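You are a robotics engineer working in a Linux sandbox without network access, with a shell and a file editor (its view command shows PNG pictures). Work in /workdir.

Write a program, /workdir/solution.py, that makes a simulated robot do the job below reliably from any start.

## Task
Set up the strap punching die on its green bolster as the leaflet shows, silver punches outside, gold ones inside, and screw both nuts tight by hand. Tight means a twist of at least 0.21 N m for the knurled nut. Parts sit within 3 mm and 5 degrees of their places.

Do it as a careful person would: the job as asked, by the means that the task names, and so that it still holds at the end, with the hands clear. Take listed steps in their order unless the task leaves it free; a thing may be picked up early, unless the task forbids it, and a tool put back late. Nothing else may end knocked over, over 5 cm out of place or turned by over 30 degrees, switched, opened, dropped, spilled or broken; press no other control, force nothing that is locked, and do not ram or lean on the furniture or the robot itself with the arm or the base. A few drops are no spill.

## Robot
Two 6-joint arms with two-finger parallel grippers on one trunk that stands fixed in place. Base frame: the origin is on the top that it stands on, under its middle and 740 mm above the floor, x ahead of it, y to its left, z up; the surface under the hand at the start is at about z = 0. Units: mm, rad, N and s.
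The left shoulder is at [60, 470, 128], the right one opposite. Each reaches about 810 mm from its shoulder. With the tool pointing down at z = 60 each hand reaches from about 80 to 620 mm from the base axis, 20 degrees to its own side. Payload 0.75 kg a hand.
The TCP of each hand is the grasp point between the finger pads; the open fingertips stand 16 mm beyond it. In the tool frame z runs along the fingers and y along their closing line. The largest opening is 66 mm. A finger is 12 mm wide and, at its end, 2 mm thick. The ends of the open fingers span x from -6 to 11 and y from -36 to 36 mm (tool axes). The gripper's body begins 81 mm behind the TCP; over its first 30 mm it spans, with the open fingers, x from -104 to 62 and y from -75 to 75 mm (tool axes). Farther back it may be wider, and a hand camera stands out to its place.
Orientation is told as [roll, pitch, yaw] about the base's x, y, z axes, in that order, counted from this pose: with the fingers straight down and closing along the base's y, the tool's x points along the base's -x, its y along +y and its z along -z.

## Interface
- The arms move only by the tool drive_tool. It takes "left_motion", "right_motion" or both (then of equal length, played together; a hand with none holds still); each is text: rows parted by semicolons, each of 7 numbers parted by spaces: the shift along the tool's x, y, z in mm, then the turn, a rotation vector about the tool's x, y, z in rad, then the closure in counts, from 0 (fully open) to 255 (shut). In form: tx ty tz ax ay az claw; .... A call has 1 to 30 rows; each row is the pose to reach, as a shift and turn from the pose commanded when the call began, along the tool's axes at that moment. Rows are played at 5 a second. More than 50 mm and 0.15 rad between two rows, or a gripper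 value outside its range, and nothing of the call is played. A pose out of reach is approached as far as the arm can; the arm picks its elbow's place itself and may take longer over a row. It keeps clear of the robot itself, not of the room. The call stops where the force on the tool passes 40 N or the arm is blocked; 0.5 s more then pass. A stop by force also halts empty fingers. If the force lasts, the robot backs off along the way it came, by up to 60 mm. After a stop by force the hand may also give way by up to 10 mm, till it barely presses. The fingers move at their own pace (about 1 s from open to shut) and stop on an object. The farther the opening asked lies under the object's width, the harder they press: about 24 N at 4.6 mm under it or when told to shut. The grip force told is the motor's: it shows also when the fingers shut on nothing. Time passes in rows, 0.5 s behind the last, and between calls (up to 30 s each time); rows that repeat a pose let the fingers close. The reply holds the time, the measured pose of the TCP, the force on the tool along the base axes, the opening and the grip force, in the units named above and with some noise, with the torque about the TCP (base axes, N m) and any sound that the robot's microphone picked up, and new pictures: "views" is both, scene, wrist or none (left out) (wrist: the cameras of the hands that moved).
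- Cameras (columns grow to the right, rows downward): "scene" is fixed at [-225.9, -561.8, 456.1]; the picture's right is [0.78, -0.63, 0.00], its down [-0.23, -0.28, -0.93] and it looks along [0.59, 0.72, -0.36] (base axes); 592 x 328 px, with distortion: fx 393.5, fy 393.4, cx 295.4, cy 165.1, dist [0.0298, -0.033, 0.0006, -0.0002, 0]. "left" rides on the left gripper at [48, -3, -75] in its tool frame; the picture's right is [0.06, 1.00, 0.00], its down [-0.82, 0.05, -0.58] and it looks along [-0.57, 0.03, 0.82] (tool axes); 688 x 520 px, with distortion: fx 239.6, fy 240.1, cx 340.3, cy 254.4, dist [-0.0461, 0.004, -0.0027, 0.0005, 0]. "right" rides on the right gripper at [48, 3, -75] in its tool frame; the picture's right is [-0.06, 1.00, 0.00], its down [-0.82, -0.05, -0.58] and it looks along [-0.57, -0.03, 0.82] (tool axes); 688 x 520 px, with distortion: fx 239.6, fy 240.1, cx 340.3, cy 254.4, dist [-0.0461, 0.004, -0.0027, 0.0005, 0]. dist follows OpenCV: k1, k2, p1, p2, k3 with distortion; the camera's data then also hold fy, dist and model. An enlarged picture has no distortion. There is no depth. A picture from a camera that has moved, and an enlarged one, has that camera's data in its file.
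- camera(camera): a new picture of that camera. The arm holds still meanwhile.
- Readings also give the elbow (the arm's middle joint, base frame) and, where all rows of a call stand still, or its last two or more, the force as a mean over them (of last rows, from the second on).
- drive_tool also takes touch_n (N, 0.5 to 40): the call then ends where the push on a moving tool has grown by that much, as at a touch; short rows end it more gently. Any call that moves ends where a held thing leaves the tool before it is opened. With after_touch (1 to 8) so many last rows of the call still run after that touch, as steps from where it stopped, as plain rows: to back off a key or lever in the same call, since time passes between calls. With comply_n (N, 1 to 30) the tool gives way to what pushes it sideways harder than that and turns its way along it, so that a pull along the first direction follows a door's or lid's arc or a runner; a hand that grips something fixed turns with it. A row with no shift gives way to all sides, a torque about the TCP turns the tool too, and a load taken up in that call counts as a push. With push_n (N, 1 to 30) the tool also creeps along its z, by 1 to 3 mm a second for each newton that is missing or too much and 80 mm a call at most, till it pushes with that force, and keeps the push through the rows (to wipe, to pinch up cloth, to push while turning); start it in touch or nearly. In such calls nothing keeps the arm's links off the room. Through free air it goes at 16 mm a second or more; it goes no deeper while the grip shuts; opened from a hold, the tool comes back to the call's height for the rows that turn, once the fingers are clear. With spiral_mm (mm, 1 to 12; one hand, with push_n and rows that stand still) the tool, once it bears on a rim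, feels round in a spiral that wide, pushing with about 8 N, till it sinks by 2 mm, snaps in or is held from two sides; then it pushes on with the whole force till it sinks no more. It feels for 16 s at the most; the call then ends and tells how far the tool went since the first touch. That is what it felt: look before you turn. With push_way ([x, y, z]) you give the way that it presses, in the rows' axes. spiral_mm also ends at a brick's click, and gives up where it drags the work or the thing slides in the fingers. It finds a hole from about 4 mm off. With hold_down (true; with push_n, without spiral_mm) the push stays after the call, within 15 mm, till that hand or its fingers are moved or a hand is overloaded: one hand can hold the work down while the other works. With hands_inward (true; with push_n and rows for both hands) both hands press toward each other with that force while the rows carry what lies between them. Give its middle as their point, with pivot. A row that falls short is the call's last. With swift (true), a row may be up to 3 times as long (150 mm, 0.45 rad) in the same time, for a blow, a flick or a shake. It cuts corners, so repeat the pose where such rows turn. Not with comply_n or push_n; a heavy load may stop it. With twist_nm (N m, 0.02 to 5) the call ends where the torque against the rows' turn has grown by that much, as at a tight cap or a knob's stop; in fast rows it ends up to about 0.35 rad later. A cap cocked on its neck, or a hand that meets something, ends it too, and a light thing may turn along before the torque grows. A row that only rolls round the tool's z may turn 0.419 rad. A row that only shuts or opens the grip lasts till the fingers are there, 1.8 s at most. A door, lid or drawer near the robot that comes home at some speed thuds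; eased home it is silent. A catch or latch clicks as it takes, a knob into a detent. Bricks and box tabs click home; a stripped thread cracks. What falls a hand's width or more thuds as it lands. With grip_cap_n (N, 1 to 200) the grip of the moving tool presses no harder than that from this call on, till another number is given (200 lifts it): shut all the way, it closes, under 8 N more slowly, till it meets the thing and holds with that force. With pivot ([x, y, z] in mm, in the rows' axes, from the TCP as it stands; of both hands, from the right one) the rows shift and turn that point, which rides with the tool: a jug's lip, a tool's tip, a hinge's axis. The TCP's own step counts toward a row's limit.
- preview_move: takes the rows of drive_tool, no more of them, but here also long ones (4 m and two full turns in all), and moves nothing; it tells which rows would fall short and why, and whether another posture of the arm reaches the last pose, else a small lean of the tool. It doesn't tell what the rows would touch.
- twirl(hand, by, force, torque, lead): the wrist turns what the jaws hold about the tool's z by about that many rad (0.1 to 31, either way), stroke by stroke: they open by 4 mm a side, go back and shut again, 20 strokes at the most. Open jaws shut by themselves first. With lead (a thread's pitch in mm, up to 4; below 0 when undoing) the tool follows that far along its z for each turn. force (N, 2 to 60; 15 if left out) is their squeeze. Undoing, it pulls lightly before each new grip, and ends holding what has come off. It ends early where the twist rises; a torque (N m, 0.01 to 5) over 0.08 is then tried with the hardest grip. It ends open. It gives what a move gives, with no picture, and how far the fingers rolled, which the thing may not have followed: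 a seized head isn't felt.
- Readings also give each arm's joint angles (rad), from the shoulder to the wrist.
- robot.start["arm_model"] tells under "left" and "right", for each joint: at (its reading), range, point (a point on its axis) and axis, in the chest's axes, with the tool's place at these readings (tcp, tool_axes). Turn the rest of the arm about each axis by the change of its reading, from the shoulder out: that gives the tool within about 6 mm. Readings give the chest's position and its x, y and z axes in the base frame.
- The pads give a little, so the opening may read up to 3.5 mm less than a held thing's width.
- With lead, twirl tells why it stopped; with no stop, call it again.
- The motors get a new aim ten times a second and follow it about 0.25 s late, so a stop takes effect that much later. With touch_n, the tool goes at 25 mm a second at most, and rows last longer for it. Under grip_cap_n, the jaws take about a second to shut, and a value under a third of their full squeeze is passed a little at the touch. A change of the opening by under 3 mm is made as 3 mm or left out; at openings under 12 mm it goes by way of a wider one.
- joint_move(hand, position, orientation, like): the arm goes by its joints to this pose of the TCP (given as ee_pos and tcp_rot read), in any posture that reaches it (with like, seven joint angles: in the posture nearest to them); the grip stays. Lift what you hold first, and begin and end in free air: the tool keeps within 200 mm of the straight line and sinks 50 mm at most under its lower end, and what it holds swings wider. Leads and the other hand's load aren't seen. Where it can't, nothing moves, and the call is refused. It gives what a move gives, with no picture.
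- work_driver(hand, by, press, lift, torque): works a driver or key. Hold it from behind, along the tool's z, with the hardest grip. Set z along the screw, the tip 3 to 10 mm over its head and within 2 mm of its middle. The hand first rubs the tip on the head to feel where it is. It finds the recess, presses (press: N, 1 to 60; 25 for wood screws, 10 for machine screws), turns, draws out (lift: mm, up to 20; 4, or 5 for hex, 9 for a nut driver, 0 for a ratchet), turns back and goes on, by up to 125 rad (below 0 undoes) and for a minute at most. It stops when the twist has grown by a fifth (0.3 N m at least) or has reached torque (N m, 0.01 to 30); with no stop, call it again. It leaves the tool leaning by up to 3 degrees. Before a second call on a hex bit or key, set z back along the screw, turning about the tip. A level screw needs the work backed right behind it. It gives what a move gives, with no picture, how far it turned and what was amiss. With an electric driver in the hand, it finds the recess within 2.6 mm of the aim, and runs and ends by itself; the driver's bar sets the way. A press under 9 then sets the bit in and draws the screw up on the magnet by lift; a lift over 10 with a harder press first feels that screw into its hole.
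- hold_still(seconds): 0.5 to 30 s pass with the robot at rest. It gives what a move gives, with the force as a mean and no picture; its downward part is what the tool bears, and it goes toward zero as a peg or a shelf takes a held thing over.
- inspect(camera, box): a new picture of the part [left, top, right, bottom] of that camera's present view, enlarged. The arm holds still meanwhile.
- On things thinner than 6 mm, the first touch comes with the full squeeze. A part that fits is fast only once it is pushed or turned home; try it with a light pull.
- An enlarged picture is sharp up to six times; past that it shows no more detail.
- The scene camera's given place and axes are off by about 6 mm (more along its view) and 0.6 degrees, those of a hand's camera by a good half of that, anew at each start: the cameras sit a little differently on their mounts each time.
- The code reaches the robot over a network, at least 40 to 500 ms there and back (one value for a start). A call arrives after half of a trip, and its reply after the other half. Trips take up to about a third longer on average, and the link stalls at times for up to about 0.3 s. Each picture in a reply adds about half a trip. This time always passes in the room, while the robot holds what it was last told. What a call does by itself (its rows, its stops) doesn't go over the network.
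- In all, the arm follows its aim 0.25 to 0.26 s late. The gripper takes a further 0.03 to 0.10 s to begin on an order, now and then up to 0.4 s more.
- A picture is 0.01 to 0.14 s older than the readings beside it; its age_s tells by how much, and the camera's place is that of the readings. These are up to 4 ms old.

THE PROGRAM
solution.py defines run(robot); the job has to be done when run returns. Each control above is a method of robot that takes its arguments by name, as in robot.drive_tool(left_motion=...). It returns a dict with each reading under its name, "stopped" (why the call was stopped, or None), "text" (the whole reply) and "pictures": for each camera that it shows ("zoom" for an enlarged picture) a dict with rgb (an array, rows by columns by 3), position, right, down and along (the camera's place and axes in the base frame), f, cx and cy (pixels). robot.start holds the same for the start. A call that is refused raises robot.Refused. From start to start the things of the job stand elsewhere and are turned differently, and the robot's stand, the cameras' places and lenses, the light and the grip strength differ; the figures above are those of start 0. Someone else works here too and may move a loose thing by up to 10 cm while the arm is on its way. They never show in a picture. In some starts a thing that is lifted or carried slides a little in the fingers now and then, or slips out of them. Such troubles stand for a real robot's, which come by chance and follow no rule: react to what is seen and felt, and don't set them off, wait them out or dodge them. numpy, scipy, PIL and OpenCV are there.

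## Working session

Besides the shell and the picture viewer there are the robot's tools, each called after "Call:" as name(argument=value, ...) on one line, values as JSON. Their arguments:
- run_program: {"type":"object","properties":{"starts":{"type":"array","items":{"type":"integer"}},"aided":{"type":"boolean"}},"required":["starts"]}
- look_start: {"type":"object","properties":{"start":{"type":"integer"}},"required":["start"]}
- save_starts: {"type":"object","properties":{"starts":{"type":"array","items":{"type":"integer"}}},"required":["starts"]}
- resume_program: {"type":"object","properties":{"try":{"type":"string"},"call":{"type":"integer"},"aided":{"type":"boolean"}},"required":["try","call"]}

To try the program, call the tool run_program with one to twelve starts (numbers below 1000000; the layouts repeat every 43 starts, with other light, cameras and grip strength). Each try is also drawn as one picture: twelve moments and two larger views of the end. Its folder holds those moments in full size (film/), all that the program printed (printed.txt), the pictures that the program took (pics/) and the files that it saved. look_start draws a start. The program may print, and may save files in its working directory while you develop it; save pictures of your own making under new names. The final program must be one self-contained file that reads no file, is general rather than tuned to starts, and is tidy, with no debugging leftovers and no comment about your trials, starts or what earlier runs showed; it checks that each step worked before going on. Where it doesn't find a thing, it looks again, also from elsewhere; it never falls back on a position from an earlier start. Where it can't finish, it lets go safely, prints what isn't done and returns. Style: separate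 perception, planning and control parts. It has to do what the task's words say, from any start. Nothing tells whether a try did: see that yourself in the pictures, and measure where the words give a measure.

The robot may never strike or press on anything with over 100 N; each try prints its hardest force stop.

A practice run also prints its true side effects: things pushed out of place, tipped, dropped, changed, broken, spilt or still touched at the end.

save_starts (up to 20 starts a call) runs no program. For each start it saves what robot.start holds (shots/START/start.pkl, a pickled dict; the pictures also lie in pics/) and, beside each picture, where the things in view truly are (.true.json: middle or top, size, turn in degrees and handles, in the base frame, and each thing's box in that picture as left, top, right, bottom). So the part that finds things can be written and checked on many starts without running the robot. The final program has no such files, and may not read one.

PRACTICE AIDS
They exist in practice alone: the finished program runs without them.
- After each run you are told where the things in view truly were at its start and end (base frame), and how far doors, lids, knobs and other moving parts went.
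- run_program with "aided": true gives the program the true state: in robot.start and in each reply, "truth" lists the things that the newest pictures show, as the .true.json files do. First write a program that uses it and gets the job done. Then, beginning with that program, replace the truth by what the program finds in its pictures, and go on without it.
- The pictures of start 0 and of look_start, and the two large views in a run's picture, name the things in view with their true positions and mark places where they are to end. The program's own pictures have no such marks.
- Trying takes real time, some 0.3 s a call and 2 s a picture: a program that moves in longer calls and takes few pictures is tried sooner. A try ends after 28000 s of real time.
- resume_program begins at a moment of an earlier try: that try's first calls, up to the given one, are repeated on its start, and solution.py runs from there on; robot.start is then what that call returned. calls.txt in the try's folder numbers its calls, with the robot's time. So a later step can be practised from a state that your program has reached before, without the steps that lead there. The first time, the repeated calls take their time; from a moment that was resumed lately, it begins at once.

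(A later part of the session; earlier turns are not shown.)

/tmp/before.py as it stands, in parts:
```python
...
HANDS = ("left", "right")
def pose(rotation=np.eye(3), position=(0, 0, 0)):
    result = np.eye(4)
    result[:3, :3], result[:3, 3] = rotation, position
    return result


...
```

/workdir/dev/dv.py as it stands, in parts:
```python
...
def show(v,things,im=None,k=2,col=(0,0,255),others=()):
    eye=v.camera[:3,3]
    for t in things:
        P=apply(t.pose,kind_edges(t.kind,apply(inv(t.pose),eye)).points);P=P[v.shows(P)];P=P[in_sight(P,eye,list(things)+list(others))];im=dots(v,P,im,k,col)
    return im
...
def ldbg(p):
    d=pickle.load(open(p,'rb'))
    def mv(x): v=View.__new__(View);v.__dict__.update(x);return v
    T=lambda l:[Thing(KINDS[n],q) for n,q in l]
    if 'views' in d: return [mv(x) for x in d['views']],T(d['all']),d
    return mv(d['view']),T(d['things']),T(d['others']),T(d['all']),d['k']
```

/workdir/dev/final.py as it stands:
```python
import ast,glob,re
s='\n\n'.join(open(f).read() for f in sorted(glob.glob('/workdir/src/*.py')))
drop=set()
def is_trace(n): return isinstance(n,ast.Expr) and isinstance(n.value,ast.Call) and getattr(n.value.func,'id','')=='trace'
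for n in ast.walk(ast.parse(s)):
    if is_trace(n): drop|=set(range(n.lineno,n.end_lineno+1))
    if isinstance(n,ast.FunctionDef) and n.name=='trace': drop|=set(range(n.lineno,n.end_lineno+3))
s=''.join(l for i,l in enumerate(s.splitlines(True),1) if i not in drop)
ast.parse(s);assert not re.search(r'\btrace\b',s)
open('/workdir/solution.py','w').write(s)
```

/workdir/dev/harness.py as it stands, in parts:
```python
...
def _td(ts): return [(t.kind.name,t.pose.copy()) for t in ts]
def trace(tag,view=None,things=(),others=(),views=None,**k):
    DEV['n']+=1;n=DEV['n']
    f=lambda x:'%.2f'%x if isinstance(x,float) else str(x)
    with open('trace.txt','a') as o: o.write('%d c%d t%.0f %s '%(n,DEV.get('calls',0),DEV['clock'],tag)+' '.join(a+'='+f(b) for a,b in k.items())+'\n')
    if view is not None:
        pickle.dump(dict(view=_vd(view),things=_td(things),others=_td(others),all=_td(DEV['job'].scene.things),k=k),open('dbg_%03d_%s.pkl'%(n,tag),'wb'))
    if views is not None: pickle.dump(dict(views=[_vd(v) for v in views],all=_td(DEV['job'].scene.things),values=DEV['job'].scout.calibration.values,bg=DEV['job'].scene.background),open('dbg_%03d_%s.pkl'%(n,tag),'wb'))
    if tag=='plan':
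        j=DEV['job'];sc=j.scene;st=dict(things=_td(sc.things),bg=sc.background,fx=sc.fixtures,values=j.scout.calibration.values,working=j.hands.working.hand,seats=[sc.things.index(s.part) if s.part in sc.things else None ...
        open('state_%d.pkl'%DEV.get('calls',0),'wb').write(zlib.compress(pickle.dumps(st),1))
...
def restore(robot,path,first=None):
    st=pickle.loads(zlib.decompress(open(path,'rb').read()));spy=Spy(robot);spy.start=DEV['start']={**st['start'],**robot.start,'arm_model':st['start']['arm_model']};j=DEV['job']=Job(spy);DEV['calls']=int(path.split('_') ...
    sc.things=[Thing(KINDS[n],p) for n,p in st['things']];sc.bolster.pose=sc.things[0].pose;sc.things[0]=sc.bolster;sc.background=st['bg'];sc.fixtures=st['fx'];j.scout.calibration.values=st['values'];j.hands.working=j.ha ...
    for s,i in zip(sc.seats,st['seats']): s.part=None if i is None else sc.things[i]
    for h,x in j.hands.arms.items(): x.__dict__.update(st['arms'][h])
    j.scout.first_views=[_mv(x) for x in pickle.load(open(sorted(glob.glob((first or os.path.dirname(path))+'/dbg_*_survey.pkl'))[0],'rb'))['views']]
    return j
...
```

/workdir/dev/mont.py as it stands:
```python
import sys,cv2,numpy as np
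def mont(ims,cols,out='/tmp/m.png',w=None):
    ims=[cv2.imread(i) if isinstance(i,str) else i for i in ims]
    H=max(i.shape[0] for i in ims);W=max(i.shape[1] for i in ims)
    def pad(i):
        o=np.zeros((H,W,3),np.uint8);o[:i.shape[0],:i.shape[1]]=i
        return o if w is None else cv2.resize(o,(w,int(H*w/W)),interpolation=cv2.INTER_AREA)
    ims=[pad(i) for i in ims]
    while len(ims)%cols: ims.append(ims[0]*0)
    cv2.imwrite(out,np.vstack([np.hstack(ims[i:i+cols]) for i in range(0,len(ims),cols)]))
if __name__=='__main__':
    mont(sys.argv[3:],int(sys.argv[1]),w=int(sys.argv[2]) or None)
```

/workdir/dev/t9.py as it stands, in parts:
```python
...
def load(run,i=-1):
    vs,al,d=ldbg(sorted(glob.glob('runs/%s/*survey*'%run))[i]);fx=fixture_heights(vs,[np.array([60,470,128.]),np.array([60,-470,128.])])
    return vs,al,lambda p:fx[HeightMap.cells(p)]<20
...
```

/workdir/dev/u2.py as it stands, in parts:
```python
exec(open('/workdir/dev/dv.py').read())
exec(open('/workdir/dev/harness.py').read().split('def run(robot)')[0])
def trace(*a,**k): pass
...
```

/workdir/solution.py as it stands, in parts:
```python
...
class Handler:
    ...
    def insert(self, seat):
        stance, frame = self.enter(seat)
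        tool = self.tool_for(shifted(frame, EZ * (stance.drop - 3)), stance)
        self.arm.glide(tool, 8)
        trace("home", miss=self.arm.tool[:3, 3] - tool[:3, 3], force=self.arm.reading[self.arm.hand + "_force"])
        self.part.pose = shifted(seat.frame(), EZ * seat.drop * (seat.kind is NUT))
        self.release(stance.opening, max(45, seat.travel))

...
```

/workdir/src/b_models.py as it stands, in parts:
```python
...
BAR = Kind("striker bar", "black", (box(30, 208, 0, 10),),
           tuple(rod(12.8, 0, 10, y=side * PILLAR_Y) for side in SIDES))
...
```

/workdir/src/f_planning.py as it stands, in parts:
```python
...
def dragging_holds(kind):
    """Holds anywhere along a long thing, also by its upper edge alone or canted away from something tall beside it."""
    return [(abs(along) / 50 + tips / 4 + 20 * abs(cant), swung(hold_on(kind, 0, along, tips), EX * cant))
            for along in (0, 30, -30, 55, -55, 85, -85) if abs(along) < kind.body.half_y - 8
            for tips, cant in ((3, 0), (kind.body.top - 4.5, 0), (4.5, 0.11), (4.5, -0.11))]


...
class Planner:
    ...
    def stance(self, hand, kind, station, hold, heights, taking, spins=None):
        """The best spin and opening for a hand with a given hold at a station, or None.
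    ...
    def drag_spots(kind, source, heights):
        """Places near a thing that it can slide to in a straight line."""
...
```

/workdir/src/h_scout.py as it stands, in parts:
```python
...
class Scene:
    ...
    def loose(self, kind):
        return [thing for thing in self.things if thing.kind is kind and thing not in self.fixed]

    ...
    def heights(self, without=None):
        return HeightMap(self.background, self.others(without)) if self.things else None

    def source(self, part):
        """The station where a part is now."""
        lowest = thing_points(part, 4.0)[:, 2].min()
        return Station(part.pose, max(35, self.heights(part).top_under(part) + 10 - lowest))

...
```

Call:
run_program(starts=[0,3,4,5,12,16], aided=true)

```text
start 0: the program ran to its end; ended at 1835 s after 904 calls; force stops 0; side effects: none; picture: runs/039_start0/film.png
truly, at the start (base frame, mm): cutting pad middle [279.0, 254.0, 6.0], turned -6.0 degrees; guide plate middle [452.0, 91.0, 6.0], turned -90.0 degrees; striker bar middle [157.0, -14.0, 5.0], turned 83.0 degrees; wide hole punch middle [425.0, -124.0, 34.0], turned -74.0 degrees; fine hole punch middle [438.0, -166.0, 34.0], turned -74.0 degrees; fine hole punch middle [377.0, -138.0, 34.0], turned -74.0 degrees; wide hole punch middle [402.0, -223.0, 34.0], turned -74.0 degrees; gauge peg middle [390.0, -180.0, 45.0], turned -74.0 degrees; spacer bush middle [171.0, 392.0, 8.0], turned 171.0 degrees; die spring middle [387.0, 191.0, 20.0], turned 164.0 degrees; gauge peg middle [450.0, -209.0, 45.0], turned -74.0 degrees; spacer bush middle [417.0, 315.0, 8.0], turned 66.0 degrees; die spring middle [396.0, 48.0, 20.0], turned -104.0 degrees; knurled nut middle [293.0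, -239.0, 8.0], turned -160.0 degrees; knurled nut middle [181.0, -176.0, 8.0], turned 2.0 degrees; punch stand middle [414.0, -173.0, 22.0], turned -74.0 degrees
truly, at the end (base frame, mm): cutting pad middle [315.0, 89.0, 24.0], turned -90.0 degrees; guide plate middle [315.0, 90.0, 44.0], turned -90.0 degrees; striker bar middle [315.0, 90.0, 95.0], turned 90.0 degrees; wide hole punch middle [315.0, 138.0, 59.0], turned -45.0 degrees; fine hole punch middle [315.0, 74.0, 59.0], turned -91.0 degrees; fine hole punch middle [314.0, 106.0, 59.0], turned -32.0 degrees; wide hole punch middle [315.0, 42.0, 59.0], turned -16.0 degrees; gauge peg middle [357.0, 50.0, 23.0], turned -120.0 degrees; spacer bush middle [315.0, 2.0, 30.0], turned 23.0 degrees; die spring middle [315.0, 178.0, 70.0], turned 97.0 degrees; gauge peg middle [357.0, 130.0, 23.0], turned -180.0 degrees; die spring middle [315.0, 2.0, 70.0], turned -171.0 degrees; knurled nut middle [315.0, 2.0, 107.0], turned -156.0 degrees; knurled nut middle [315.0, 178.0, 107.0], turned 39.0 degrees; slotted loop middle [260.0, -440.0, 24.0], turned 0.0 degrees; slotted loop middle [260.0, -380.0, 24.0], turned 1.0 degrees
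Setback: dropped on purpose
Setback: dropped on purpose
Setback: dropped on purpose
Setback: dropped on purpose
Setback: dropped on purpose
The die is set up and both nuts are tight.
real 2307 s, cpu 163 s, 417 MB

start 3: the program ran to its end; ended at 3569 s after 1657 calls; force stops 0; side effects: none; picture: runs/039_start3/film.png
truly, at the start (base frame, mm): cutting pad middle [229.0, 63.0, 6.0], turned 85.0 degrees; guide plate middle [411.0, 57.0, 6.0], turned -74.0 degrees; striker bar middle [437.0, -181.0, 5.0], turned -70.0 degrees; wide hole punch middle [280.0, -226.0, 34.0], turned -75.0 degrees; fine hole punch middle [291.0, -268.0, 34.0], turned -75.0 degrees; fine hole punch middle [232.0, -239.0, 34.0], turned -75.0 degrees; wide hole punch middle [254.0, -324.0, 34.0], turned -75.0 degrees; gauge peg middle [243.0, -281.0, 45.0], turned -75.0 degrees; spacer bush middle [244.0, 269.0, 8.0], turned -146.0 degrees; die spring middle [153.0, 59.0, 20.0], turned -87.0 degrees; gauge peg middle [302.0, -311.0, 45.0], turned -75.0 degrees; spacer bush middle [64.0, 212.0, 8.0], turned 133.0 degrees; die spring middle [512.0, 255.0, 20.0], turned -36.0 degrees; knurled nut middle [109.0, -146.0, 8.0], turned -9.0 degrees; knurled nut middle [156.0, -312.0, 8.0], turned 152.0 degrees; punch stand middle [267.0, -275.0, 22.0], turned -75.0 degrees
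truly, at the end (base frame, mm): cutting pad middle [316.0, -59.0, 24.0], turned -90.0 degrees; guide plate middle [315.0, -60.0, 44.0], turned 90.0 degrees; striker bar middle [400.0, -115.0, 5.0], turned -96.0 degrees; wide hole punch middle [316.0, -12.0, 59.0], turned 155.0 degrees; fine hole punch middle [316.0, -76.0, 59.0], turned -105.0 degrees; fine hole punch middle [316.0, -44.0, 59.0], turned 173.0 degrees; wide hole punch middle [315.0, -108.0, 59.0], turned -33.0 degrees; gauge peg middle [370.0, -5.0, 30.0], turned -136.0 degrees; spacer bush middle [315.0, -148.0, 30.0], turned 81.0 degrees; die spring middle [315.0, -149.0, 70.0], turned -81.0 degrees; gauge peg middle [357.0, -100.0, 23.0], turned 102.0 degrees; die spring middle [315.0, 28.0, 70.0], turned -67.0 degrees; knurled nut middle [109.0, -146.0, 8.0], turned -9.0 degrees; knurled nut middle [156.0, -312.0, 8.0], turned 152.0 degrees; slotted loop middle [260.0, -470.0, 24.0], turned -1.0 degrees; slotted loop middle [260.0, -530.0, 24.0], turned 1.0 degrees
Setback: dropped on purpose
Setback: dropped on purpose
Setback: dropped on purpose
Setback: dropped on purpose
Setback: no silver punch was found
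Setback: no silver punch was found
Setback: dropped on purpose
Setback: the striker bar cannot be reached
Setback: the striker bar cannot be reached
Setback: the striker bar cannot be reached
Setback: the striker bar cannot be reached
Setback: the striker bar cannot be reached
Setback: the striker bar cannot be reached
Stopped: the striker bar could not be fitted. Not done: striker bar, knurled nut, knurled nut.
real 4263 s, cpu 494 s, 423 MB

start 4: the program ran to its end; ended at 4158 s after 1881 calls; force stops 0; side effects: none; picture: runs/039_start4/film.png
truly, at the start (base frame, mm): cutting pad middle [510.0, 391.0, 6.0], turned 177.0 degrees; guide plate middle [434.0, 147.0, 6.0], turned -102.0 degrees; striker bar middle [417.0, -87.0, 5.0], turned -109.0 degrees; wide hole punch middle [319.0, -171.0, 34.0], turned -83.0 degrees; fine hole punch middle [325.0, -215.0, 34.0], turned -83.0 degrees; fine hole punch middle [269.0, -178.0, 34.0], turned -83.0 degrees; wide hole punch middle [281.0, -265.0, 34.0], turned -83.0 degrees; gauge peg middle [275.0, -221.0, 45.0], turned -83.0 degrees; spacer bush middle [247.0, 372.0, 8.0], turned 113.0 degrees; die spring middle [232.0, 156.0, 20.0], turned 46.0 degrees; gauge peg middle [330.0, -259.0, 45.0], turned -83.0 degrees; spacer bush middle [309.0, 320.0, 8.0], turned 112.0 degrees; die spring middle [513.0, 321.0, 20.0], turned -63.0 degrees; knurled nut middle [155.0, 4.0, 8.0], turned 86.0 degrees; knurled nut middle [82.0, -140.0, 8.0], turned -156.0 degrees; punch stand middle [300.0, -218.0, 22.0], turned -83.0 degrees
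truly, at the end (base frame, mm): cutting pad middle [316.0, 40.0, 24.0], turned 90.0 degrees; guide plate middle [315.0, 40.0, 44.0], turned -90.0 degrees; striker bar middle [315.0, 39.0, 95.0], turned -90.0 degrees; gauge peg middle [357.0, 0.0, 23.0], turned -173.0 degrees; spacer bush middle [315.0, 128.0, 30.0], turned 76.0 degrees; die spring middle [315.0, 127.0, 70.0], turned 6.0 degrees; gauge peg middle [357.0, 80.0, 23.0], turned -106.0 degrees; spacer bush middle [316.0, -48.0, 30.0], turned 56.0 degrees; die spring middle [315.0, -48.0, 70.0], turned -38.0 degrees; knurled nut middle [315.0, 128.0, 107.0], turned -161.0 degrees; knurled nut middle [315.0, -48.0, 107.0], turned -161.0 degrees; slotted loop middle [260.0, -430.0, 24.0], turned 1.0 degrees; slotted loop middle [260.0, -490.0, 24.0], turned 0.0 degrees; slotted loop middle [260.0, -370.0, 24.0], turned -1.0 degrees; slotted loop middle [350.0, -430.0, 24.0], turned -1.0 degrees; slotted loop middle [350.0, -490.0, 24.0], turned -2.0 degrees
Setback: the guide plate is not where it was
Setback: dropped on purpose
Setback: the gold punch sits too askew in the hand
Setback: the right arm did not arrive: stopped in row 6 (right hand): the held thing left the tool; the commanded pose is now the measured one
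Setback: the gold punch does not show in its place
Setback: no gold punch was found
Setback: the gold punch would not go into place
Setback: dropped on purpose
Setback: the left arm did not arrive: stopped in row 5 (left hand): the held thing left the tool; the commanded pose is now the measured one
The die is set up and both nuts are tight.
real 5346 s, cpu 644 s, 414 MB

start 5: the program ran to its end; ended at 2457 s after 1191 calls; force stops 0; side effects: none; picture: runs/039_start5/film.png
truly, at the start (base frame, mm): cutting pad middle [418.0, 378.0, 6.0], turned -39.0 degrees; guide plate middle [238.0, 26.0, 6.0], turned 88.0 degrees; striker bar middle [436.0, -243.0, 5.0], turned -70.0 degrees; wide hole punch middle [352.0, -174.0, 34.0], turned -90.0 degrees; fine hole punch middle [352.0, -218.0, 34.0], turned -90.0 degrees; fine hole punch middle [302.0, -174.0, 34.0], turned -90.0 degrees; wide hole punch middle [301.0, -262.0, 34.0], turned -90.0 degrees; gauge peg middle [302.0, -218.0, 45.0], turned -90.0 degrees; spacer bush middle [174.0, 55.0, 8.0], turned -72.0 degrees; die spring middle [279.0, 225.0, 20.0], turned -16.0 degrees; gauge peg middle [351.0, -262.0, 45.0], turned -90.0 degrees; spacer bush middle [399.0, 83.0, 8.0], turned 162.0 degrees; die spring middle [223.0, 198.0, 20.0], turned 61.0 degrees; knurled nut middle [114.0, -50.0, 8.0], turned -61.0 degrees; knurled nut middle [104.0, -249.0, 8.0], turned -4.0 degrees; punch stand middle [327.0, -218.0, 22.0], turned -90.0 degrees
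truly, at the end (base frame, mm): cutting pad middle [316.0, -11.0, 24.0], turned -90.0 degrees; guide plate middle [315.0, -10.0, 44.0], turned 90.0 degrees; striker bar middle [436.0, -243.0, 5.0], turned -70.0 degrees; wide hole punch middle [316.0, -58.0, 59.0], turned -45.0 degrees; fine hole punch middle [315.0, -27.0, 59.0], turned -75.0 degrees; fine hole punch middle [316.0, 6.0, 59.0], turned -45.0 degrees; wide hole punch middle [325.0, -146.0, 6.0], turned 92.0 degrees; gauge peg middle [357.0, -50.0, 23.0], turned -135.0 degrees; spacer bush middle [315.0, -99.0, 30.0], turned -68.0 degrees; die spring middle [279.0, 225.0, 20.0], turned -16.0 degrees; gauge peg middle [357.0, 30.0, 23.0], turned -31.0 degrees; die spring middle [223.0, 198.0, 20.0], turned 61.0 degrees; knurled nut middle [114.0, -50.0, 8.0], turned -61.0 degrees; knurled nut middle [104.0, -249.0, 8.0], turned -4.0 degrees; slotted loop middle [260.0, -420.0, 24.0], turned -1.0 degrees; slotted loop middle [260.0, -480.0, 24.0], turned 1.0 degrees
Setback: dropped on purpose
Setback: dropped on purpose
Setback: dropped on purpose
Setback: dropped on purpose
Setback: no silver punch was found
Setback: the silver punch cannot be reached
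Setback: the silver punch cannot be reached
Setback: the silver punch cannot be reached
Setback: the silver punch cannot be reached
Setback: the silver punch cannot be reached
Stopped: the silver punch could not be fitted. Not done: silver punch, die spring, die spring, striker bar, knurled nut, knurled nut.
real 3064 s, cpu 550 s, 422 MB

start 12: the program ran to its end; ended at 1481 s after 626 calls; force stops 0; side effects: none; picture: runs/039_start12/film.png
truly, at the start (base frame, mm): cutting pad middle [162.0, 262.0, 6.0], turned 152.0 degrees; guide plate middle [418.0, 271.0, 6.0], turned -94.0 degrees; striker bar middle [462.0, -28.0, 5.0], turned -97.0 degrees; wide hole punch middle [338.0, -124.0, 34.0], turned -97.0 degrees; fine hole punch middle [333.0, -168.0, 34.0], turned -97.0 degrees; fine hole punch middle [289.0, -118.0, 34.0], turned -97.0 degrees; wide hole punch middle [278.0, -205.0, 34.0], turned -97.0 degrees; gauge peg middle [284.0, -162.0, 45.0], turned -97.0 degrees; spacer bush middle [450.0, 420.0, 8.0], turned -63.0 degrees; die spring middle [176.0, 91.0, 20.0], turned 21.0 degrees; gauge peg middle [328.0, -211.0, 45.0], turned -97.0 degrees; spacer bush middle [320.0, 287.0, 8.0], turned -42.0 degrees; die spring middle [253.0, 96.0, 20.0], turned -36.0 degrees; knurled nut middle [157.0, 13.0, 8.0], turned 18.0 degrees; knurled nut middle [112.0, -166.0, 8.0], turned -142.0 degrees; punch stand middle [308.0, -165.0, 22.0], turned -97.0 degrees
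truly, at the end (base frame, mm): cutting pad middle [315.0, 90.0, 24.0], turned 90.0 degrees; guide plate middle [422.0, 121.0, 30.0], turned -173.0 degrees; striker bar middle [462.0, -28.0, 5.0], turned -97.0 degrees; wide hole punch middle [338.0, -124.0, 34.0], turned -97.0 degrees; fine hole punch middle [333.0, -168.0, 34.0], turned -97.0 degrees; fine hole punch middle [289.0, -118.0, 34.0], turned -97.0 degrees; wide hole punch middle [278.0, -205.0, 34.0], turned -97.0 degrees; gauge peg middle [357.0, 130.0, 23.0], turned -124.0 degrees; spacer bush middle [315.0, 178.0, 30.0], turned -112.0 degrees; die spring middle [176.0, 91.0, 20.0], turned 21.0 degrees; gauge peg middle [357.0, 50.0, 23.0], turned 166.0 degrees; spacer bush middle [315.0, 2.0, 30.0], turned -58.0 degrees; die spring middle [253.0, 96.0, 20.0], turned -36.0 degrees; knurled nut middle [157.0, 13.0, 8.0], turned 18.0 degrees; knurled nut middle [112.0, -166.0, 8.0], turned -142.0 degrees; slotted loop middle [260.0, -440.0, 24.0], turned 0.0 degrees
Setback: dropped on purpose
Setback: dropped on purpose
Setback: no guide plate was found
Setback: no guide plate was found
Setback: no guide plate was found
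Setback: no guide plate was found
Setback: no guide plate was found
Setback: no guide plate was found
Stopped: the guide plate could not be fitted. Not done: guide plate, gold punch, gold punch, silver punch, silver punch, die spring, die spring, striker bar, knurled nut, knurled nut.
real 1678 s, cpu 222 s, 417 MB

start 16: the program ran to its end; ended at 1240 s after 557 calls; force stops 0; side effects: none; picture: runs/039_start16/film.png
truly, at the start (base frame, mm): cutting pad middle [144.0, -101.0, 6.0], turned 95.0 degrees; guide plate middle [447.0, 5.0, 6.0], turned -106.0 degrees; striker bar middle [455.0, -267.0, 5.0], turned 86.0 degrees; wide hole punch middle [375.0, -288.0, 34.0], turned -93.0 degrees; fine hole punch middle [373.0, -332.0, 34.0], turned -93.0 degrees; fine hole punch middle [325.0, -285.0, 34.0], turned -93.0 degrees; wide hole punch middle [321.0, -373.0, 34.0], turned -93.0 degrees; gauge peg middle [323.0, -329.0, 45.0], turned -93.0 degrees; spacer bush middle [213.0, 207.0, 8.0], turned -146.0 degrees; die spring middle [394.0, 224.0, 20.0], turned 173.0 degrees; gauge peg middle [370.0, -375.0, 45.0], turned -93.0 degrees; spacer bush middle [277.0, 89.0, 8.0], turned 37.0 degrees; die spring middle [349.0, 150.0, 20.0], turned 169.0 degrees; knurled nut middle [245.0, -129.0, 8.0], turned 72.0 degrees; knurled nut middle [167.0, -377.0, 8.0], turned 58.0 degrees; punch stand middle [348.0, -330.0, 22.0], turned -93.0 degrees
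truly, at the end (base frame, mm): 
Setback: dropped on purpose
Setback: the gauge peg cannot be reached
Setback: the gauge peg cannot be reached
Setback: the gauge peg cannot be reached
Setback: the gauge peg cannot be reached
Setback: the gauge peg cannot be reached
Setback: the gauge peg cannot be reached
Stopped: the gauge peg could not be fitted. Not done: gauge peg, spacer bush, spacer bush, guide plate, gold punch, gold punch, silver punch, silver punch, die spring, die spring, striker bar, knurled nut, knurled nut.
real 1645 s, cpu 325 s, 420 MB
```

```bash
cd /workdir && python3 dev/sum.py 039_start3 039_start5 039_start12 039_start16 | cut -c1-420
```

```text
== 039_start3
 S
15 t124 pad r,0 c8.25 p6p6p6h9 [22:DROP at [300. -21. 151.]] S X0.14@313,-59,25/0.8 X0.59@312,-4,28/2.1 X0.33@489,-609,9/7.5 X0.35@540,-304,8/7.8 X0.14@532,-597,6/6.0 {311,-6,28}
58 t344 pad r,26 c22.9 p6p6p4h9h9
66 t380 pad r,0 c0.13 p6p6p6h9h9Lh9Lh9 d3.7 H2/11 ck0.71(0.7,0.8,-0.3)
85 t423 peg r,0 c0.98 p5p5p3h8h8Lh8 d3.2 H1/15 ck0.59(0.5,0.0,-0.1)
101 t464 peg r,0 c1.00 p5p5p4h8h8Lh7Lh8 d0.6 h8 d8.7 H3/13 ck0.58(0.0,-0.1,-0.6)
123 t516 bush l,0 c0.48 p6p6p6h8 [130:DROP at [302. 145. 178.]] S X0.70@352,123,8/0.0 X0.06@311,30,115/47. X0.05@313,-150,114/44. X0.71@352,123,8/0.0 X0.72@66,214,8/0.0 {351,121,8 64,212,8}
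163 t752 bush l,0 c0.48 p7p6p6h9h8Lh8 d1.2 h8 d7.2 H4/4 ck0.64(0.1,0.2,0.0)
182 t806 bush l,0 c5.08 p6p6p5h9h8
190 t840 bush r,0 c0.50 p6p5p5h8h7Lh9 d5.0 H-0/5 ck0.62(-0.6,-0.1,1.7)
206 t894 plate l,0 c9.43 DRAG p8p7p7
212 t925 plate l,11 c3.82 p7p7p7h9h8Lh8 d3.0 H4/3 ck0.78(0.4,0.6,-0.5)
228 t971 punch r,0 c0.02 p3p3p3h8 [235:DROP at [315. -44. 135.]] S X0.17@255,-321,53/0.0 X0.46@292,-266,53/0.0 X0.08@293,-43,85/33. X0.08@297,-85,85/32. X0.06@304,-312,53/0.0 X0.46@453,-132,8/84. {291,-268,34 460,-117,6}
277 t1229 punch r,0 c0.13 p3p3p3h8h8Lh7Lh8Lh8 d5.0 H3/8 ck0.37(0.4,0.7,-1.5)
299 t1290 punch r,5 c9.67 tilt[85. 85.] p4p4p3h6h5
307 t1339 punch r,30 c0.36 tilt[85.  0.] p4p4p3h5h7Lh7Lh8 d5.3 H3/8
324 t1396 punch r,0 c0.09 p3p3p4h7h6Lh7Lh7 d3.5 H5/11 ck0.35(-0.1,0.7,-0.5)
343 t1444 punch r,0 c0.42 p3p3p3h7 [350:DROP at [ 307. -143.  198.]] S X0.43@253,-322,53/0.0 X0.11@241,-275,14/180 X0.18@316,24,80/47. X0.18@310,-88,86/26. X0.12@292,-270,53/0.0 X0.34@172,-202,8/84. X0.20@316,-145,59/180 X0.23@315,30,98/0.0 X0.16@318,-5,61/142 X0.20@375,-12,30/84. {158,-190,6 252,-324,34}
420 t1806 punch r,0 c0.43 p3p3p3h7h8Lh6Lh8Lh7Lh6Lh6 d-2.7 h6 d-1.1 h7Lh6Lh7 d5.0 H5/12 ck0.46(-0.2,0.2,-0.1) [460:ilver punch was found] S X0.15@309,22,80/50. X0.13@233,-235,53/0.0 X0.29@174,-199,8/84. X0.24@148,-173,8/84. X0.20@320,-105,98/38. X0.17@316,-154,114/34. X0.18@326,-466,8/84. {158,-190,6 315,-107,59} [516:ilver punch was found] S X0.00@None/Non X0.18@316,24,80/48. X0.10@256,-323,53/0.0 X0.36@172,-202,8/84
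574 t2468 punch r,5 c5.52 tilt[85. 85.] p2p2p2h7h6
582 t2508 punch r,30 c0.78 tilt[85.  0.] p3p2p3h8h9Lh9Lh8 d7.7 H2/13
599 t2556 punch r,0 c0.49 p3p2p3h7h7Lh7Lh7Lh8 d1.9 h7 d7.8 H5/11 ck0.39(0.2,0.6,-0.1)
624 t2610 spring r,0 c0.43 p5p6p5h8h8Lh8 d3.9 H3/11 ck0.60(0.1,0.3,-0.3)
640 t2652 spring l,0 c0.45 p7p6p6h9h9Lh9 d7.2 H3/6 ck0.62(0.5,-0.1,-0.1)
656 t2711 bar r,0 c0.27 p3p3p3h8 [663:DROP at [ 393. -122.  158.]] S X0.35@400,-113,4/0.2 X0.09@321,-60,97/0.3 X0.37@400,-113,4/0.5 {400,-115,5}
686 t2879 bar None cinf  [687:striker bar cannot be reached] S X0.36@401,-113,4/0.0 X0.08@321,-60,100/0.4 X0.37@400,-113,5/0.8 {400,-115,5}
709 t3013 bar None cinf  [710:striker bar cannot be reached] S X0.38@400,-113,4/0.6 X0.09@321,-60,99/0.2 X0.38@401,-113,3/0.0 X0.20@298,-591,11/4.2 {400,-115,5}
735 t3159 bar None cinf  [736:striker bar cannot be reached] S X0.37@401,-113,3/0.2 X0.09@322,-58,96/3.0 X0.37@400,-113,5/0.6 {400,-115,5}
758 t3288 bar None cinf  [759:striker bar cannot be reached] S X0.36@400,-113,3/0.1 X0.08@316,-58,108/0.6 X0.38@401,-113,3/0.0 {400,-115,5}
781 t3423 bar None cinf  [782:striker bar cannot be reached] S X0.37@401,-113,4/0.4 X0.07@321,-60,99/0.5 X0.36@401,-113,3/0.0 {400,-115,5}
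804 t3557 bar None cinf  [805:striker bar cannot be reached]
== 039_start5
 S
15 t117 pad l,0 c0.14 p7p7p7h9h9Lh9Lh9 d3.7 H2/21 ck0.76(0.5,-0.7,-1.1)
34 t190 peg r,0 c0.95 p6p6p5h8h9Lh9Lh9 d4.9 H3/9 ck0.65(0.6,1.0,0.1)
53 t238 peg r,11 c3.99 p5p5p4h7h8Lh8 d0.7 h9 d7.0 H4/25 ck0.60(-0.1,0.6,0.2)
72 t275 bush r,0 c0.58 p6p6p5h8 [79:DROP at [316. -93. 144.]] S X0.67@399,86,8/0.0 X0.07@315,78,115/22. X0.62@316,-95,30/0.0 {315,-99,30 399,83,8}
104 t423 bush l,0 c0.96 p6p5p5h8h8Lh8 d5.1 H1/5 ck0.61(0.7,-0.4,0.6)
120 t475 plate r,0 c39.5 DRAG p7p7p7
126 t504 plate r,0 c0.89 p7p7p7h9 [133:DROP at [315.  -5. 142.]] S X0.73@315,-7,44/0.5 {315,-10,44}
151 t598 punch r,0 c0.05 p3p3p4h8 [158:DROP at [318. -21. 144.]] S X0.56@304,-171,53/0.0 X0.12@317,-15,85/36. X0.50@315,-23,78/0.0 {315,-27,59 302,-174,34}
181 t748 punch r,0 c0.66 p4p3p4h8h7Lh8Lh8 d0.8 h7 d5.8 H5/22 ck0.44(0.3,0.9,-0.2)
203 t794 punch r,0 c0.09 p3p3p4h7 [210:DROP at [ 324. -105.  187.]] S X0.57@354,-171,53/0.0 X0.17@297,53,84/35. X0.19@330,-55,89/24. X0.16@305,-210,53/0.0 X0.35@306,-138,8/84. X0.26@315,79,59/180 X0.29@312,73,59/180 X0.23@314,-91,98/0.0 X0.32@353,-170,53/180 {352,-174,34 325,-146,6}
281 t1123 punch r,0 c0.08 p3p3p4h8h8Lh8Lh7 d0.8 h7 d7.2 H5/9 ck0.47(0.1,0.6,0.2) [303:ilver punch was found] S X0.16@297,53,84/34. X0.17@358,-167,53/0.0 X0.28@328,-47,58/84. X0.24@317,-98,58/84. X0.39@280,-44,46/74. X0.24@315,80,59/180 X0.20@355,-444,8/84. {316,-58,59 325,-146,6}
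374 t1430 punch None cinf  [375:silver punch cannot be reached] S X0.17@303,38,88/23. X0.16@356,-255,53/0.0 X0.32@300,-63,58/84. X0.23@361,-274,52/84. X0.23@317,-79,97/14. X0.18@321,49,58/84. X0.18@308,53,59/81. {316,-58,59 325,-146,6}
443 t1682 punch None cinf  [444:silver punch cannot be reached] S X0.19@303,38,88/24. X0.16@357,-219,53/0.0 X0.25@318,-45,60/71. X0.28@276,-59,30/84. X0.28@587,-589,8/84. X0.26@315,80,59/180 X0.25@368,-147,54/60. {316,-58,59 325,-146,6}
510 t1937 punch None cinf  [511:silver punch cannot be reached] S X0.17@303,38,88/23. X0.16@305,-210,53/0.0 X0.24@317,-99,98/0.0 X0.22@412,-526,8/84. X0.37@275,-46,30/84. X0.26@320,-53,98/45. X0.13@131,-564,48/0.0 {316,-58,59 325,-146,6}
579 t2166 punch None cinf  [580:silver punch cannot be reached] S X0.17@304,47,89/22. X0.17@354,-254,53/0.0 X0.20@343,54,60/167 X0.35@358,-139,8/84. X0.31@300,-64,58/84. X0.39@276,29,30/84. X0.23@303,-146,52/84. {316,-58,59 325,-146,6}
648 t2444 punch None cinf  [649:silver punch cannot be reached]
== 039_start12
 S
15 t128 pad l,0 c0.58 p7p7p6h9h9Lh9Lh9 d4.4 H2/12 ck0.75(0.5,0.1,-0.8)
34 t207 peg r,11 c3.76 p6p5p4h7 [41:DROP at [356.  51. 111.]] S X0.65@283,-160,52/0.0 X0.04@346,134,44/0.0 X0.23@364,52,34/36. X0.00@None/Non X0.50@367,54,30/90. {284,-162,45 371,46,30}
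81 t477 peg l,35 c5.19 p5p4p4h7h7Lh7 d6.0 H3/14 ck0.61(0.2,0.1,0.2)
97 t540 peg l,35 c3.28 tilt[90.  0.] p5p5p4h9h9Lh8Lh9 d5.3 H2/13
114 t597 peg r,11 c3.74 p6p5p4h9h8Lh7 d3.6 H5/23 ck0.65(-0.1,-0.0,0.1)
130 t656 bush l,0 c0.43 p6p6p5h8h8Lh9 d6.8 H0/5 ck0.63(0.3,-0.3,1.1)
146 t711 bush l,0 c0.94 p6p6p6h8h8Lh8 d5.2 H3/4 ck0.64(0.6,-0.2,0.3)
162 t756 plate l,0 c0.26 p8p8p7h9 [169:DROP at [330. 107. 147.]] S X0.10@311,91,42/1.0 X0.38@421,122,29/10. {422,121,30} [191:uide plate was found] S X0.08@311,92,43/1.4 X0.37@421,120,27/10. {422,121,30} [212:uide plate was found] S X0.06@311,92,44/2.1 X0.21@434,110,-1/3.0 {422,121,30} [233:uide plate was found] S X0.07@311,92,45/2.4 X0.40@421,122,28/10. {422,121,30} [254:uide plate was found] S X0.10@311,91,38/2.3 X
== 039_start16
 S
15 t108 pad r,0 c0.14 p7p7p7h9h9Lh9Lh9Lh9Lh9 d4.2 H2/9 ck0.76(0.2,-0.1,-0.7)
40 t194 peg r,0 c0.97 p6p6p6h9 [47:DROP at [354. -68.  62.]] S X0.61@369,-374,52/0.0 X0.05@361,-74,33/40. X0.03@362,-153,34/36. X0.00@None/Non X0.53@381,-65,8/180 {}
85 t408 peg r,0 c0.98 p6p6p5h9h7Lh8Lh8 d6.3 H1/9 ck0.63(0.0,-0.3,-0.5)
104 t461 peg None cinf  [105:gauge peg cannot be reached] S X0.04@363,-72,36/26. X0.00@None/Non X0.53@381,-65,8/180 {}
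137 t620 peg None cinf  [138:gauge peg cannot be reached] S X0.06@366,-64,32/53. X0.00@None/Non X0.53@381,-64,8/180 {}
167 t776 peg None cinf  [168:gauge peg cannot be reached] S X0.05@367,-63,32/52. X0.00@None/Non X0.52@381,-65,8/180 {}
199 t919 peg None cinf  [200:gauge peg cannot be reached] S X0.05@361,-74,33/40. X0.00@None/Non X0.53@381,-65,8/180 {}
229 t1076 peg None cinf  [230:gauge peg cannot be reached] S X0.05@362,-74,32/39. X0.00@None/Non X0.51@381,-65,8/180 {}
263 t1227 peg None cinf  [264:gauge peg cannot be reached]
```

```bash
cd /workdir && python3 dev/final.py && python3 -c "import solution; print('ok')" && awk 'length>120' solution.py; cat > /tmp/v.py <<'EOF'
import sys;sys.path.insert(0,'/workdir/dev')
from dv import *
ims=[]
for d,ns in(('039_start3',(675,676,677)),('039_start12',None),('039_start16',None)):
    fs=sorted(glob.glob('/workdir/runs/%s/dbg_*_exam.pkl'%d),key=lambda f:int(f.split('_')[-2]))
    L=[(f,pickle.load(open(f,'rb'))['k']['clarity']) for f in fs[-16:]]
    m=max(c for f,c in L)
    for f,c in [x for x in L if x[1]==m][:3]:
        v,th,ot,al,k=ldbg(f);ims.append(show(v,th,k=1));print(f,k)
mont(ims,3,w=620)
EOF
rm -f /tmp/m.png; python3 /tmp/v.py
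```

```text
ok
/workdir/runs/039_start3/dbg_777_exam.pkl {'clarity': 0.37561511993408203, 'at': array([ 400.7 , -112.83,    3.23]), 'tilt': np.float64(0.03412577567551335)}
/workdir/runs/039_start3/dbg_778_exam.pkl {'clarity': 0.37561511993408203, 'at': array([ 400.7 , -112.83,    3.23]), 'tilt': np.float64(0.03412577567551335)}
/workdir/runs/039_start3/dbg_779_exam.pkl {'clarity': 0.37561511993408203, 'at': array([ 400.7 , -112.83,    3.23]), 'tilt': np.float64(0.03412577567551335)}
/workdir/runs/039_start12/dbg_250_exam.pkl {'clarity': 0.40140199661254883, 'at': array([420.83, 121.55,  28.44]), 'tilt': np.float64(10.397524499073253)}
/workdir/runs/039_start12/dbg_251_exam.pkl {'clarity': 0.40140199661254883, 'at': array([420.83, 121.55,  28.44]), 'tilt': np.float64(10.397524499073253)}
/workdir/runs/039_start12/dbg_252_exam.pkl {'clarity': 0.40140199661254883, 'at': array([420.83, 121.55,  28.44]), 'tilt': np.float64(10.397524499073253)}
/workdir/runs/039_start16/dbg_225_exam.pkl {'clarity': 0.5323062539100647, 'at': array([380.76, -64.6 ,   8.  ]), 'tilt': np.float64(180.0)}
/workdir/runs/039_start16/dbg_226_exam.pkl {'clarity': 0.5323062539100647, 'at': array([380.76, -64.6 ,   8.  ]), 'tilt': np.float64(180.0)}
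/workdir/runs/039_start16/dbg_227_exam.pkl {'clarity': 0.5323062539100647, 'at': array([380.76, -64.6 ,   8.  ]), 'tilt': np.float64(180.0)}
```

View /tmp/m.png

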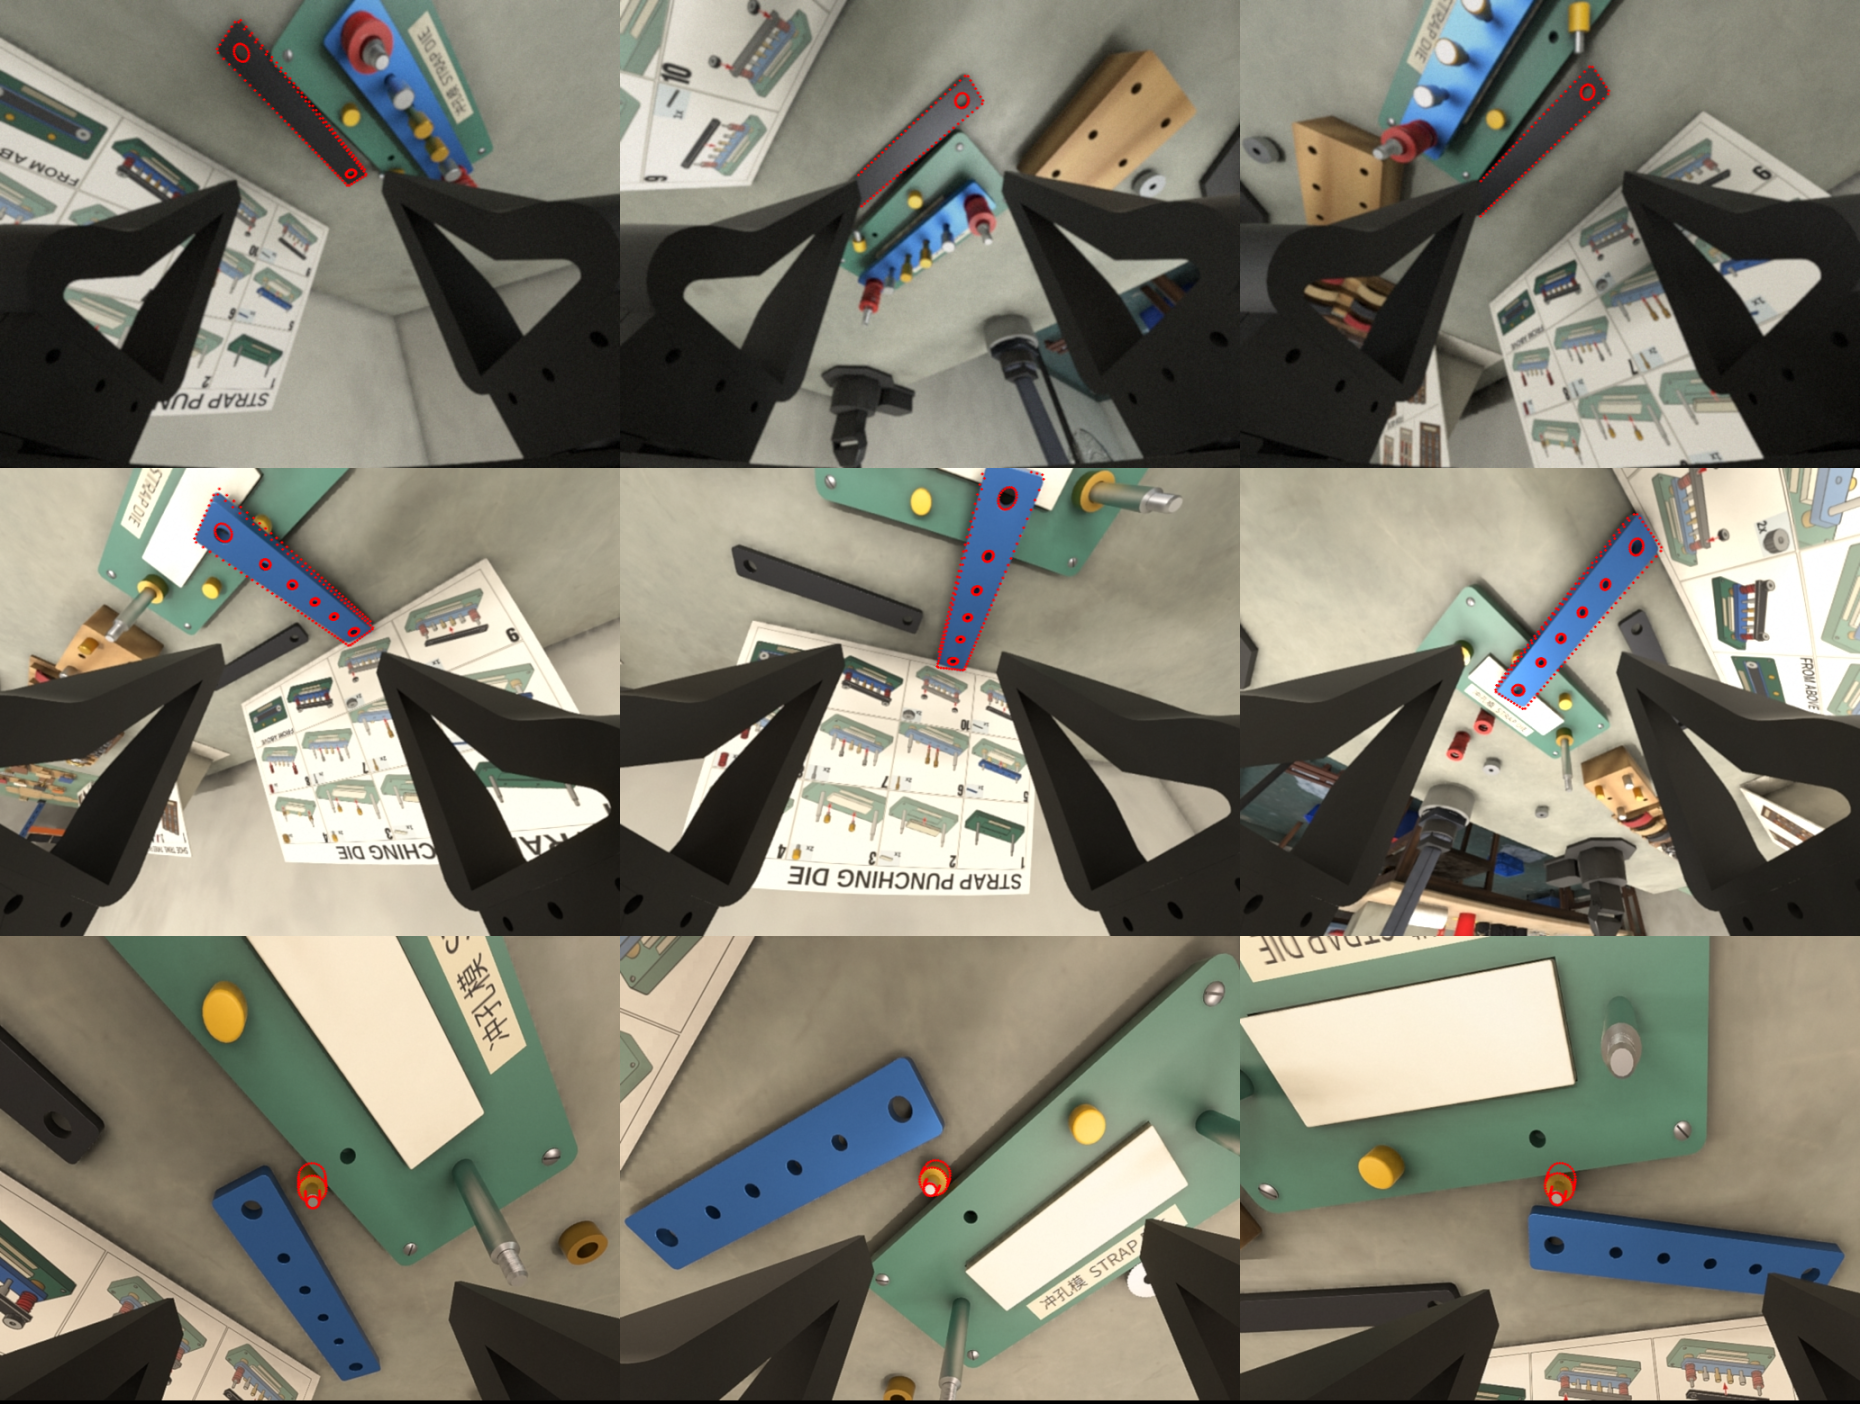

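```bash
cd /workdir && ls runs/039_start3/state_* runs/039_start16/state_* runs/039_start12/state_* | awk -F/ '{printf "%s/%s ", substr($2,10), $3}'; cat > dev/off.py <<'EOF'
import sys;sys.path.insert(0,'/workdir/dev')
from dv import *
import zlib,os
exec(open('/workdir/dev/harness.py').read().replace('def trace(','def trace_('))
class R: start={};Refused=Exception
def last(d,i=-1): return sorted(glob.glob('/workdir/runs/%s/state_*.pkl'%d),key=lambda f:int(f.split('_')[-1][:-4]))[i]
EOF
cat > /tmp/v.py <<'EOF'
exec(open('/workdir/dev/off.py').read())
j=restore(R,last('039_start3'));sc=j.scene;P=j.planner
bar=sc.loose(BAR)[0];H=sc.heights(bar);src=sc.source(bar)
print(bar.middle,[ (s.pose[:3,3]-bar.position).round() for s in P.drag_spots(BAR,src,H)])
for c,h in dragging_holds(BAR):
    r=[P.stance(hand,BAR,src,h,H,True) for hand in HANDS]
    if any(r): print(round(c,1),inv(h)[:3,3].round(),[x and round(x.cost,1) for x in r])
im=np.clip(H.heights*4,0,255).astype(np.uint8)[180:380,190:420];cv2.imwrite('/tmp/m.png',cv2.resize(im,None,fx=3,fy=3,interpolation=0))
EOF
rm -f /tmp/m.png; python3 /tmp/v.py
```

```text
12/state_190.pkl 12/state_219.pkl 12/state_247.pkl 12/state_276.pkl 12/state_303.pkl 12/state_328.pkl 12/state_56.pkl 12/state_81.pkl 16/state_193.pkl 16/state_223.pkl 16/state_289.pkl 16/state_355.pkl 16/state_421.pkl 16/state_486.pkl 16/state_552.pkl 16/state_57.pkl 16/state_87.pkl 3/state_1156.pkl 3/state_1174.pkl 3/state_1201.pkl 3/state_1236.pkl 3/state_1261.pkl 3/state_1292.pkl 3/state_1365.pkl 3/state_1421.pkl 3/state_143.pkl 3/state_1483.pkl 3/state_1539.pkl 3/state_1595.pkl 3/state_160.pkl 3/state_1652.pkl 3/state_184.pkl 3/state_210.pkl 3/state_242.pkl 3/state_351.pkl 3/state_381.pkl 3/state_400.pkl 3/state_428.pkl 3/state_442.pkl 3/state_465.pkl 3/state_58.pkl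 3/state_581.pkl 3/state_612.pkl 3/state_633.pkl 3/state_661.pkl 3/state_690.pkl 3/state_857.pkl [ 400.53 -112.79    4.24] []
3.9 [ 1. 33. 21.] [None, np.float64(23.1)]
3.9 [ -1. -27.  21.] [None, np.float64(23.6)]
1.9 [ 0. 58. 19.] [None, np.float64(23.1)]
2.5 [ 0. 58. 22.] [None, np.float64(23.1)]
4.4 [ 1. 58. 21.] [None, np.float64(7.8)]
1.9 [  0. -52.  19.] [None, np.float64(23.9)]
2.5 [  0. -52.  22.] [None, np.float64(23.9)]
4.4 [ -1. -52.  21.] [None, np.float64(8.2)]
2.5 [ 0. 88. 19.] [None, np.float64(14.4)]
3.1 [ 0. 88. 22.] [None, np.float64(6.0)]
5.0 [ 1. 88. 21.] [None, np.float64(14.6)]
5.0 [-1. 88. 21.] [None, np.float64(5.9)]
2.5 [  0. -82.  19.] [None, np.float64(21.8)]
3.1 [  0. -82.  22.] [None, np.float64(22.4)]
5.0 [  1. -82.  21.] [None, np.float64(5.7)]
5.0 [ -1. -82.  21.] [None, np.float64(23.7)]
```

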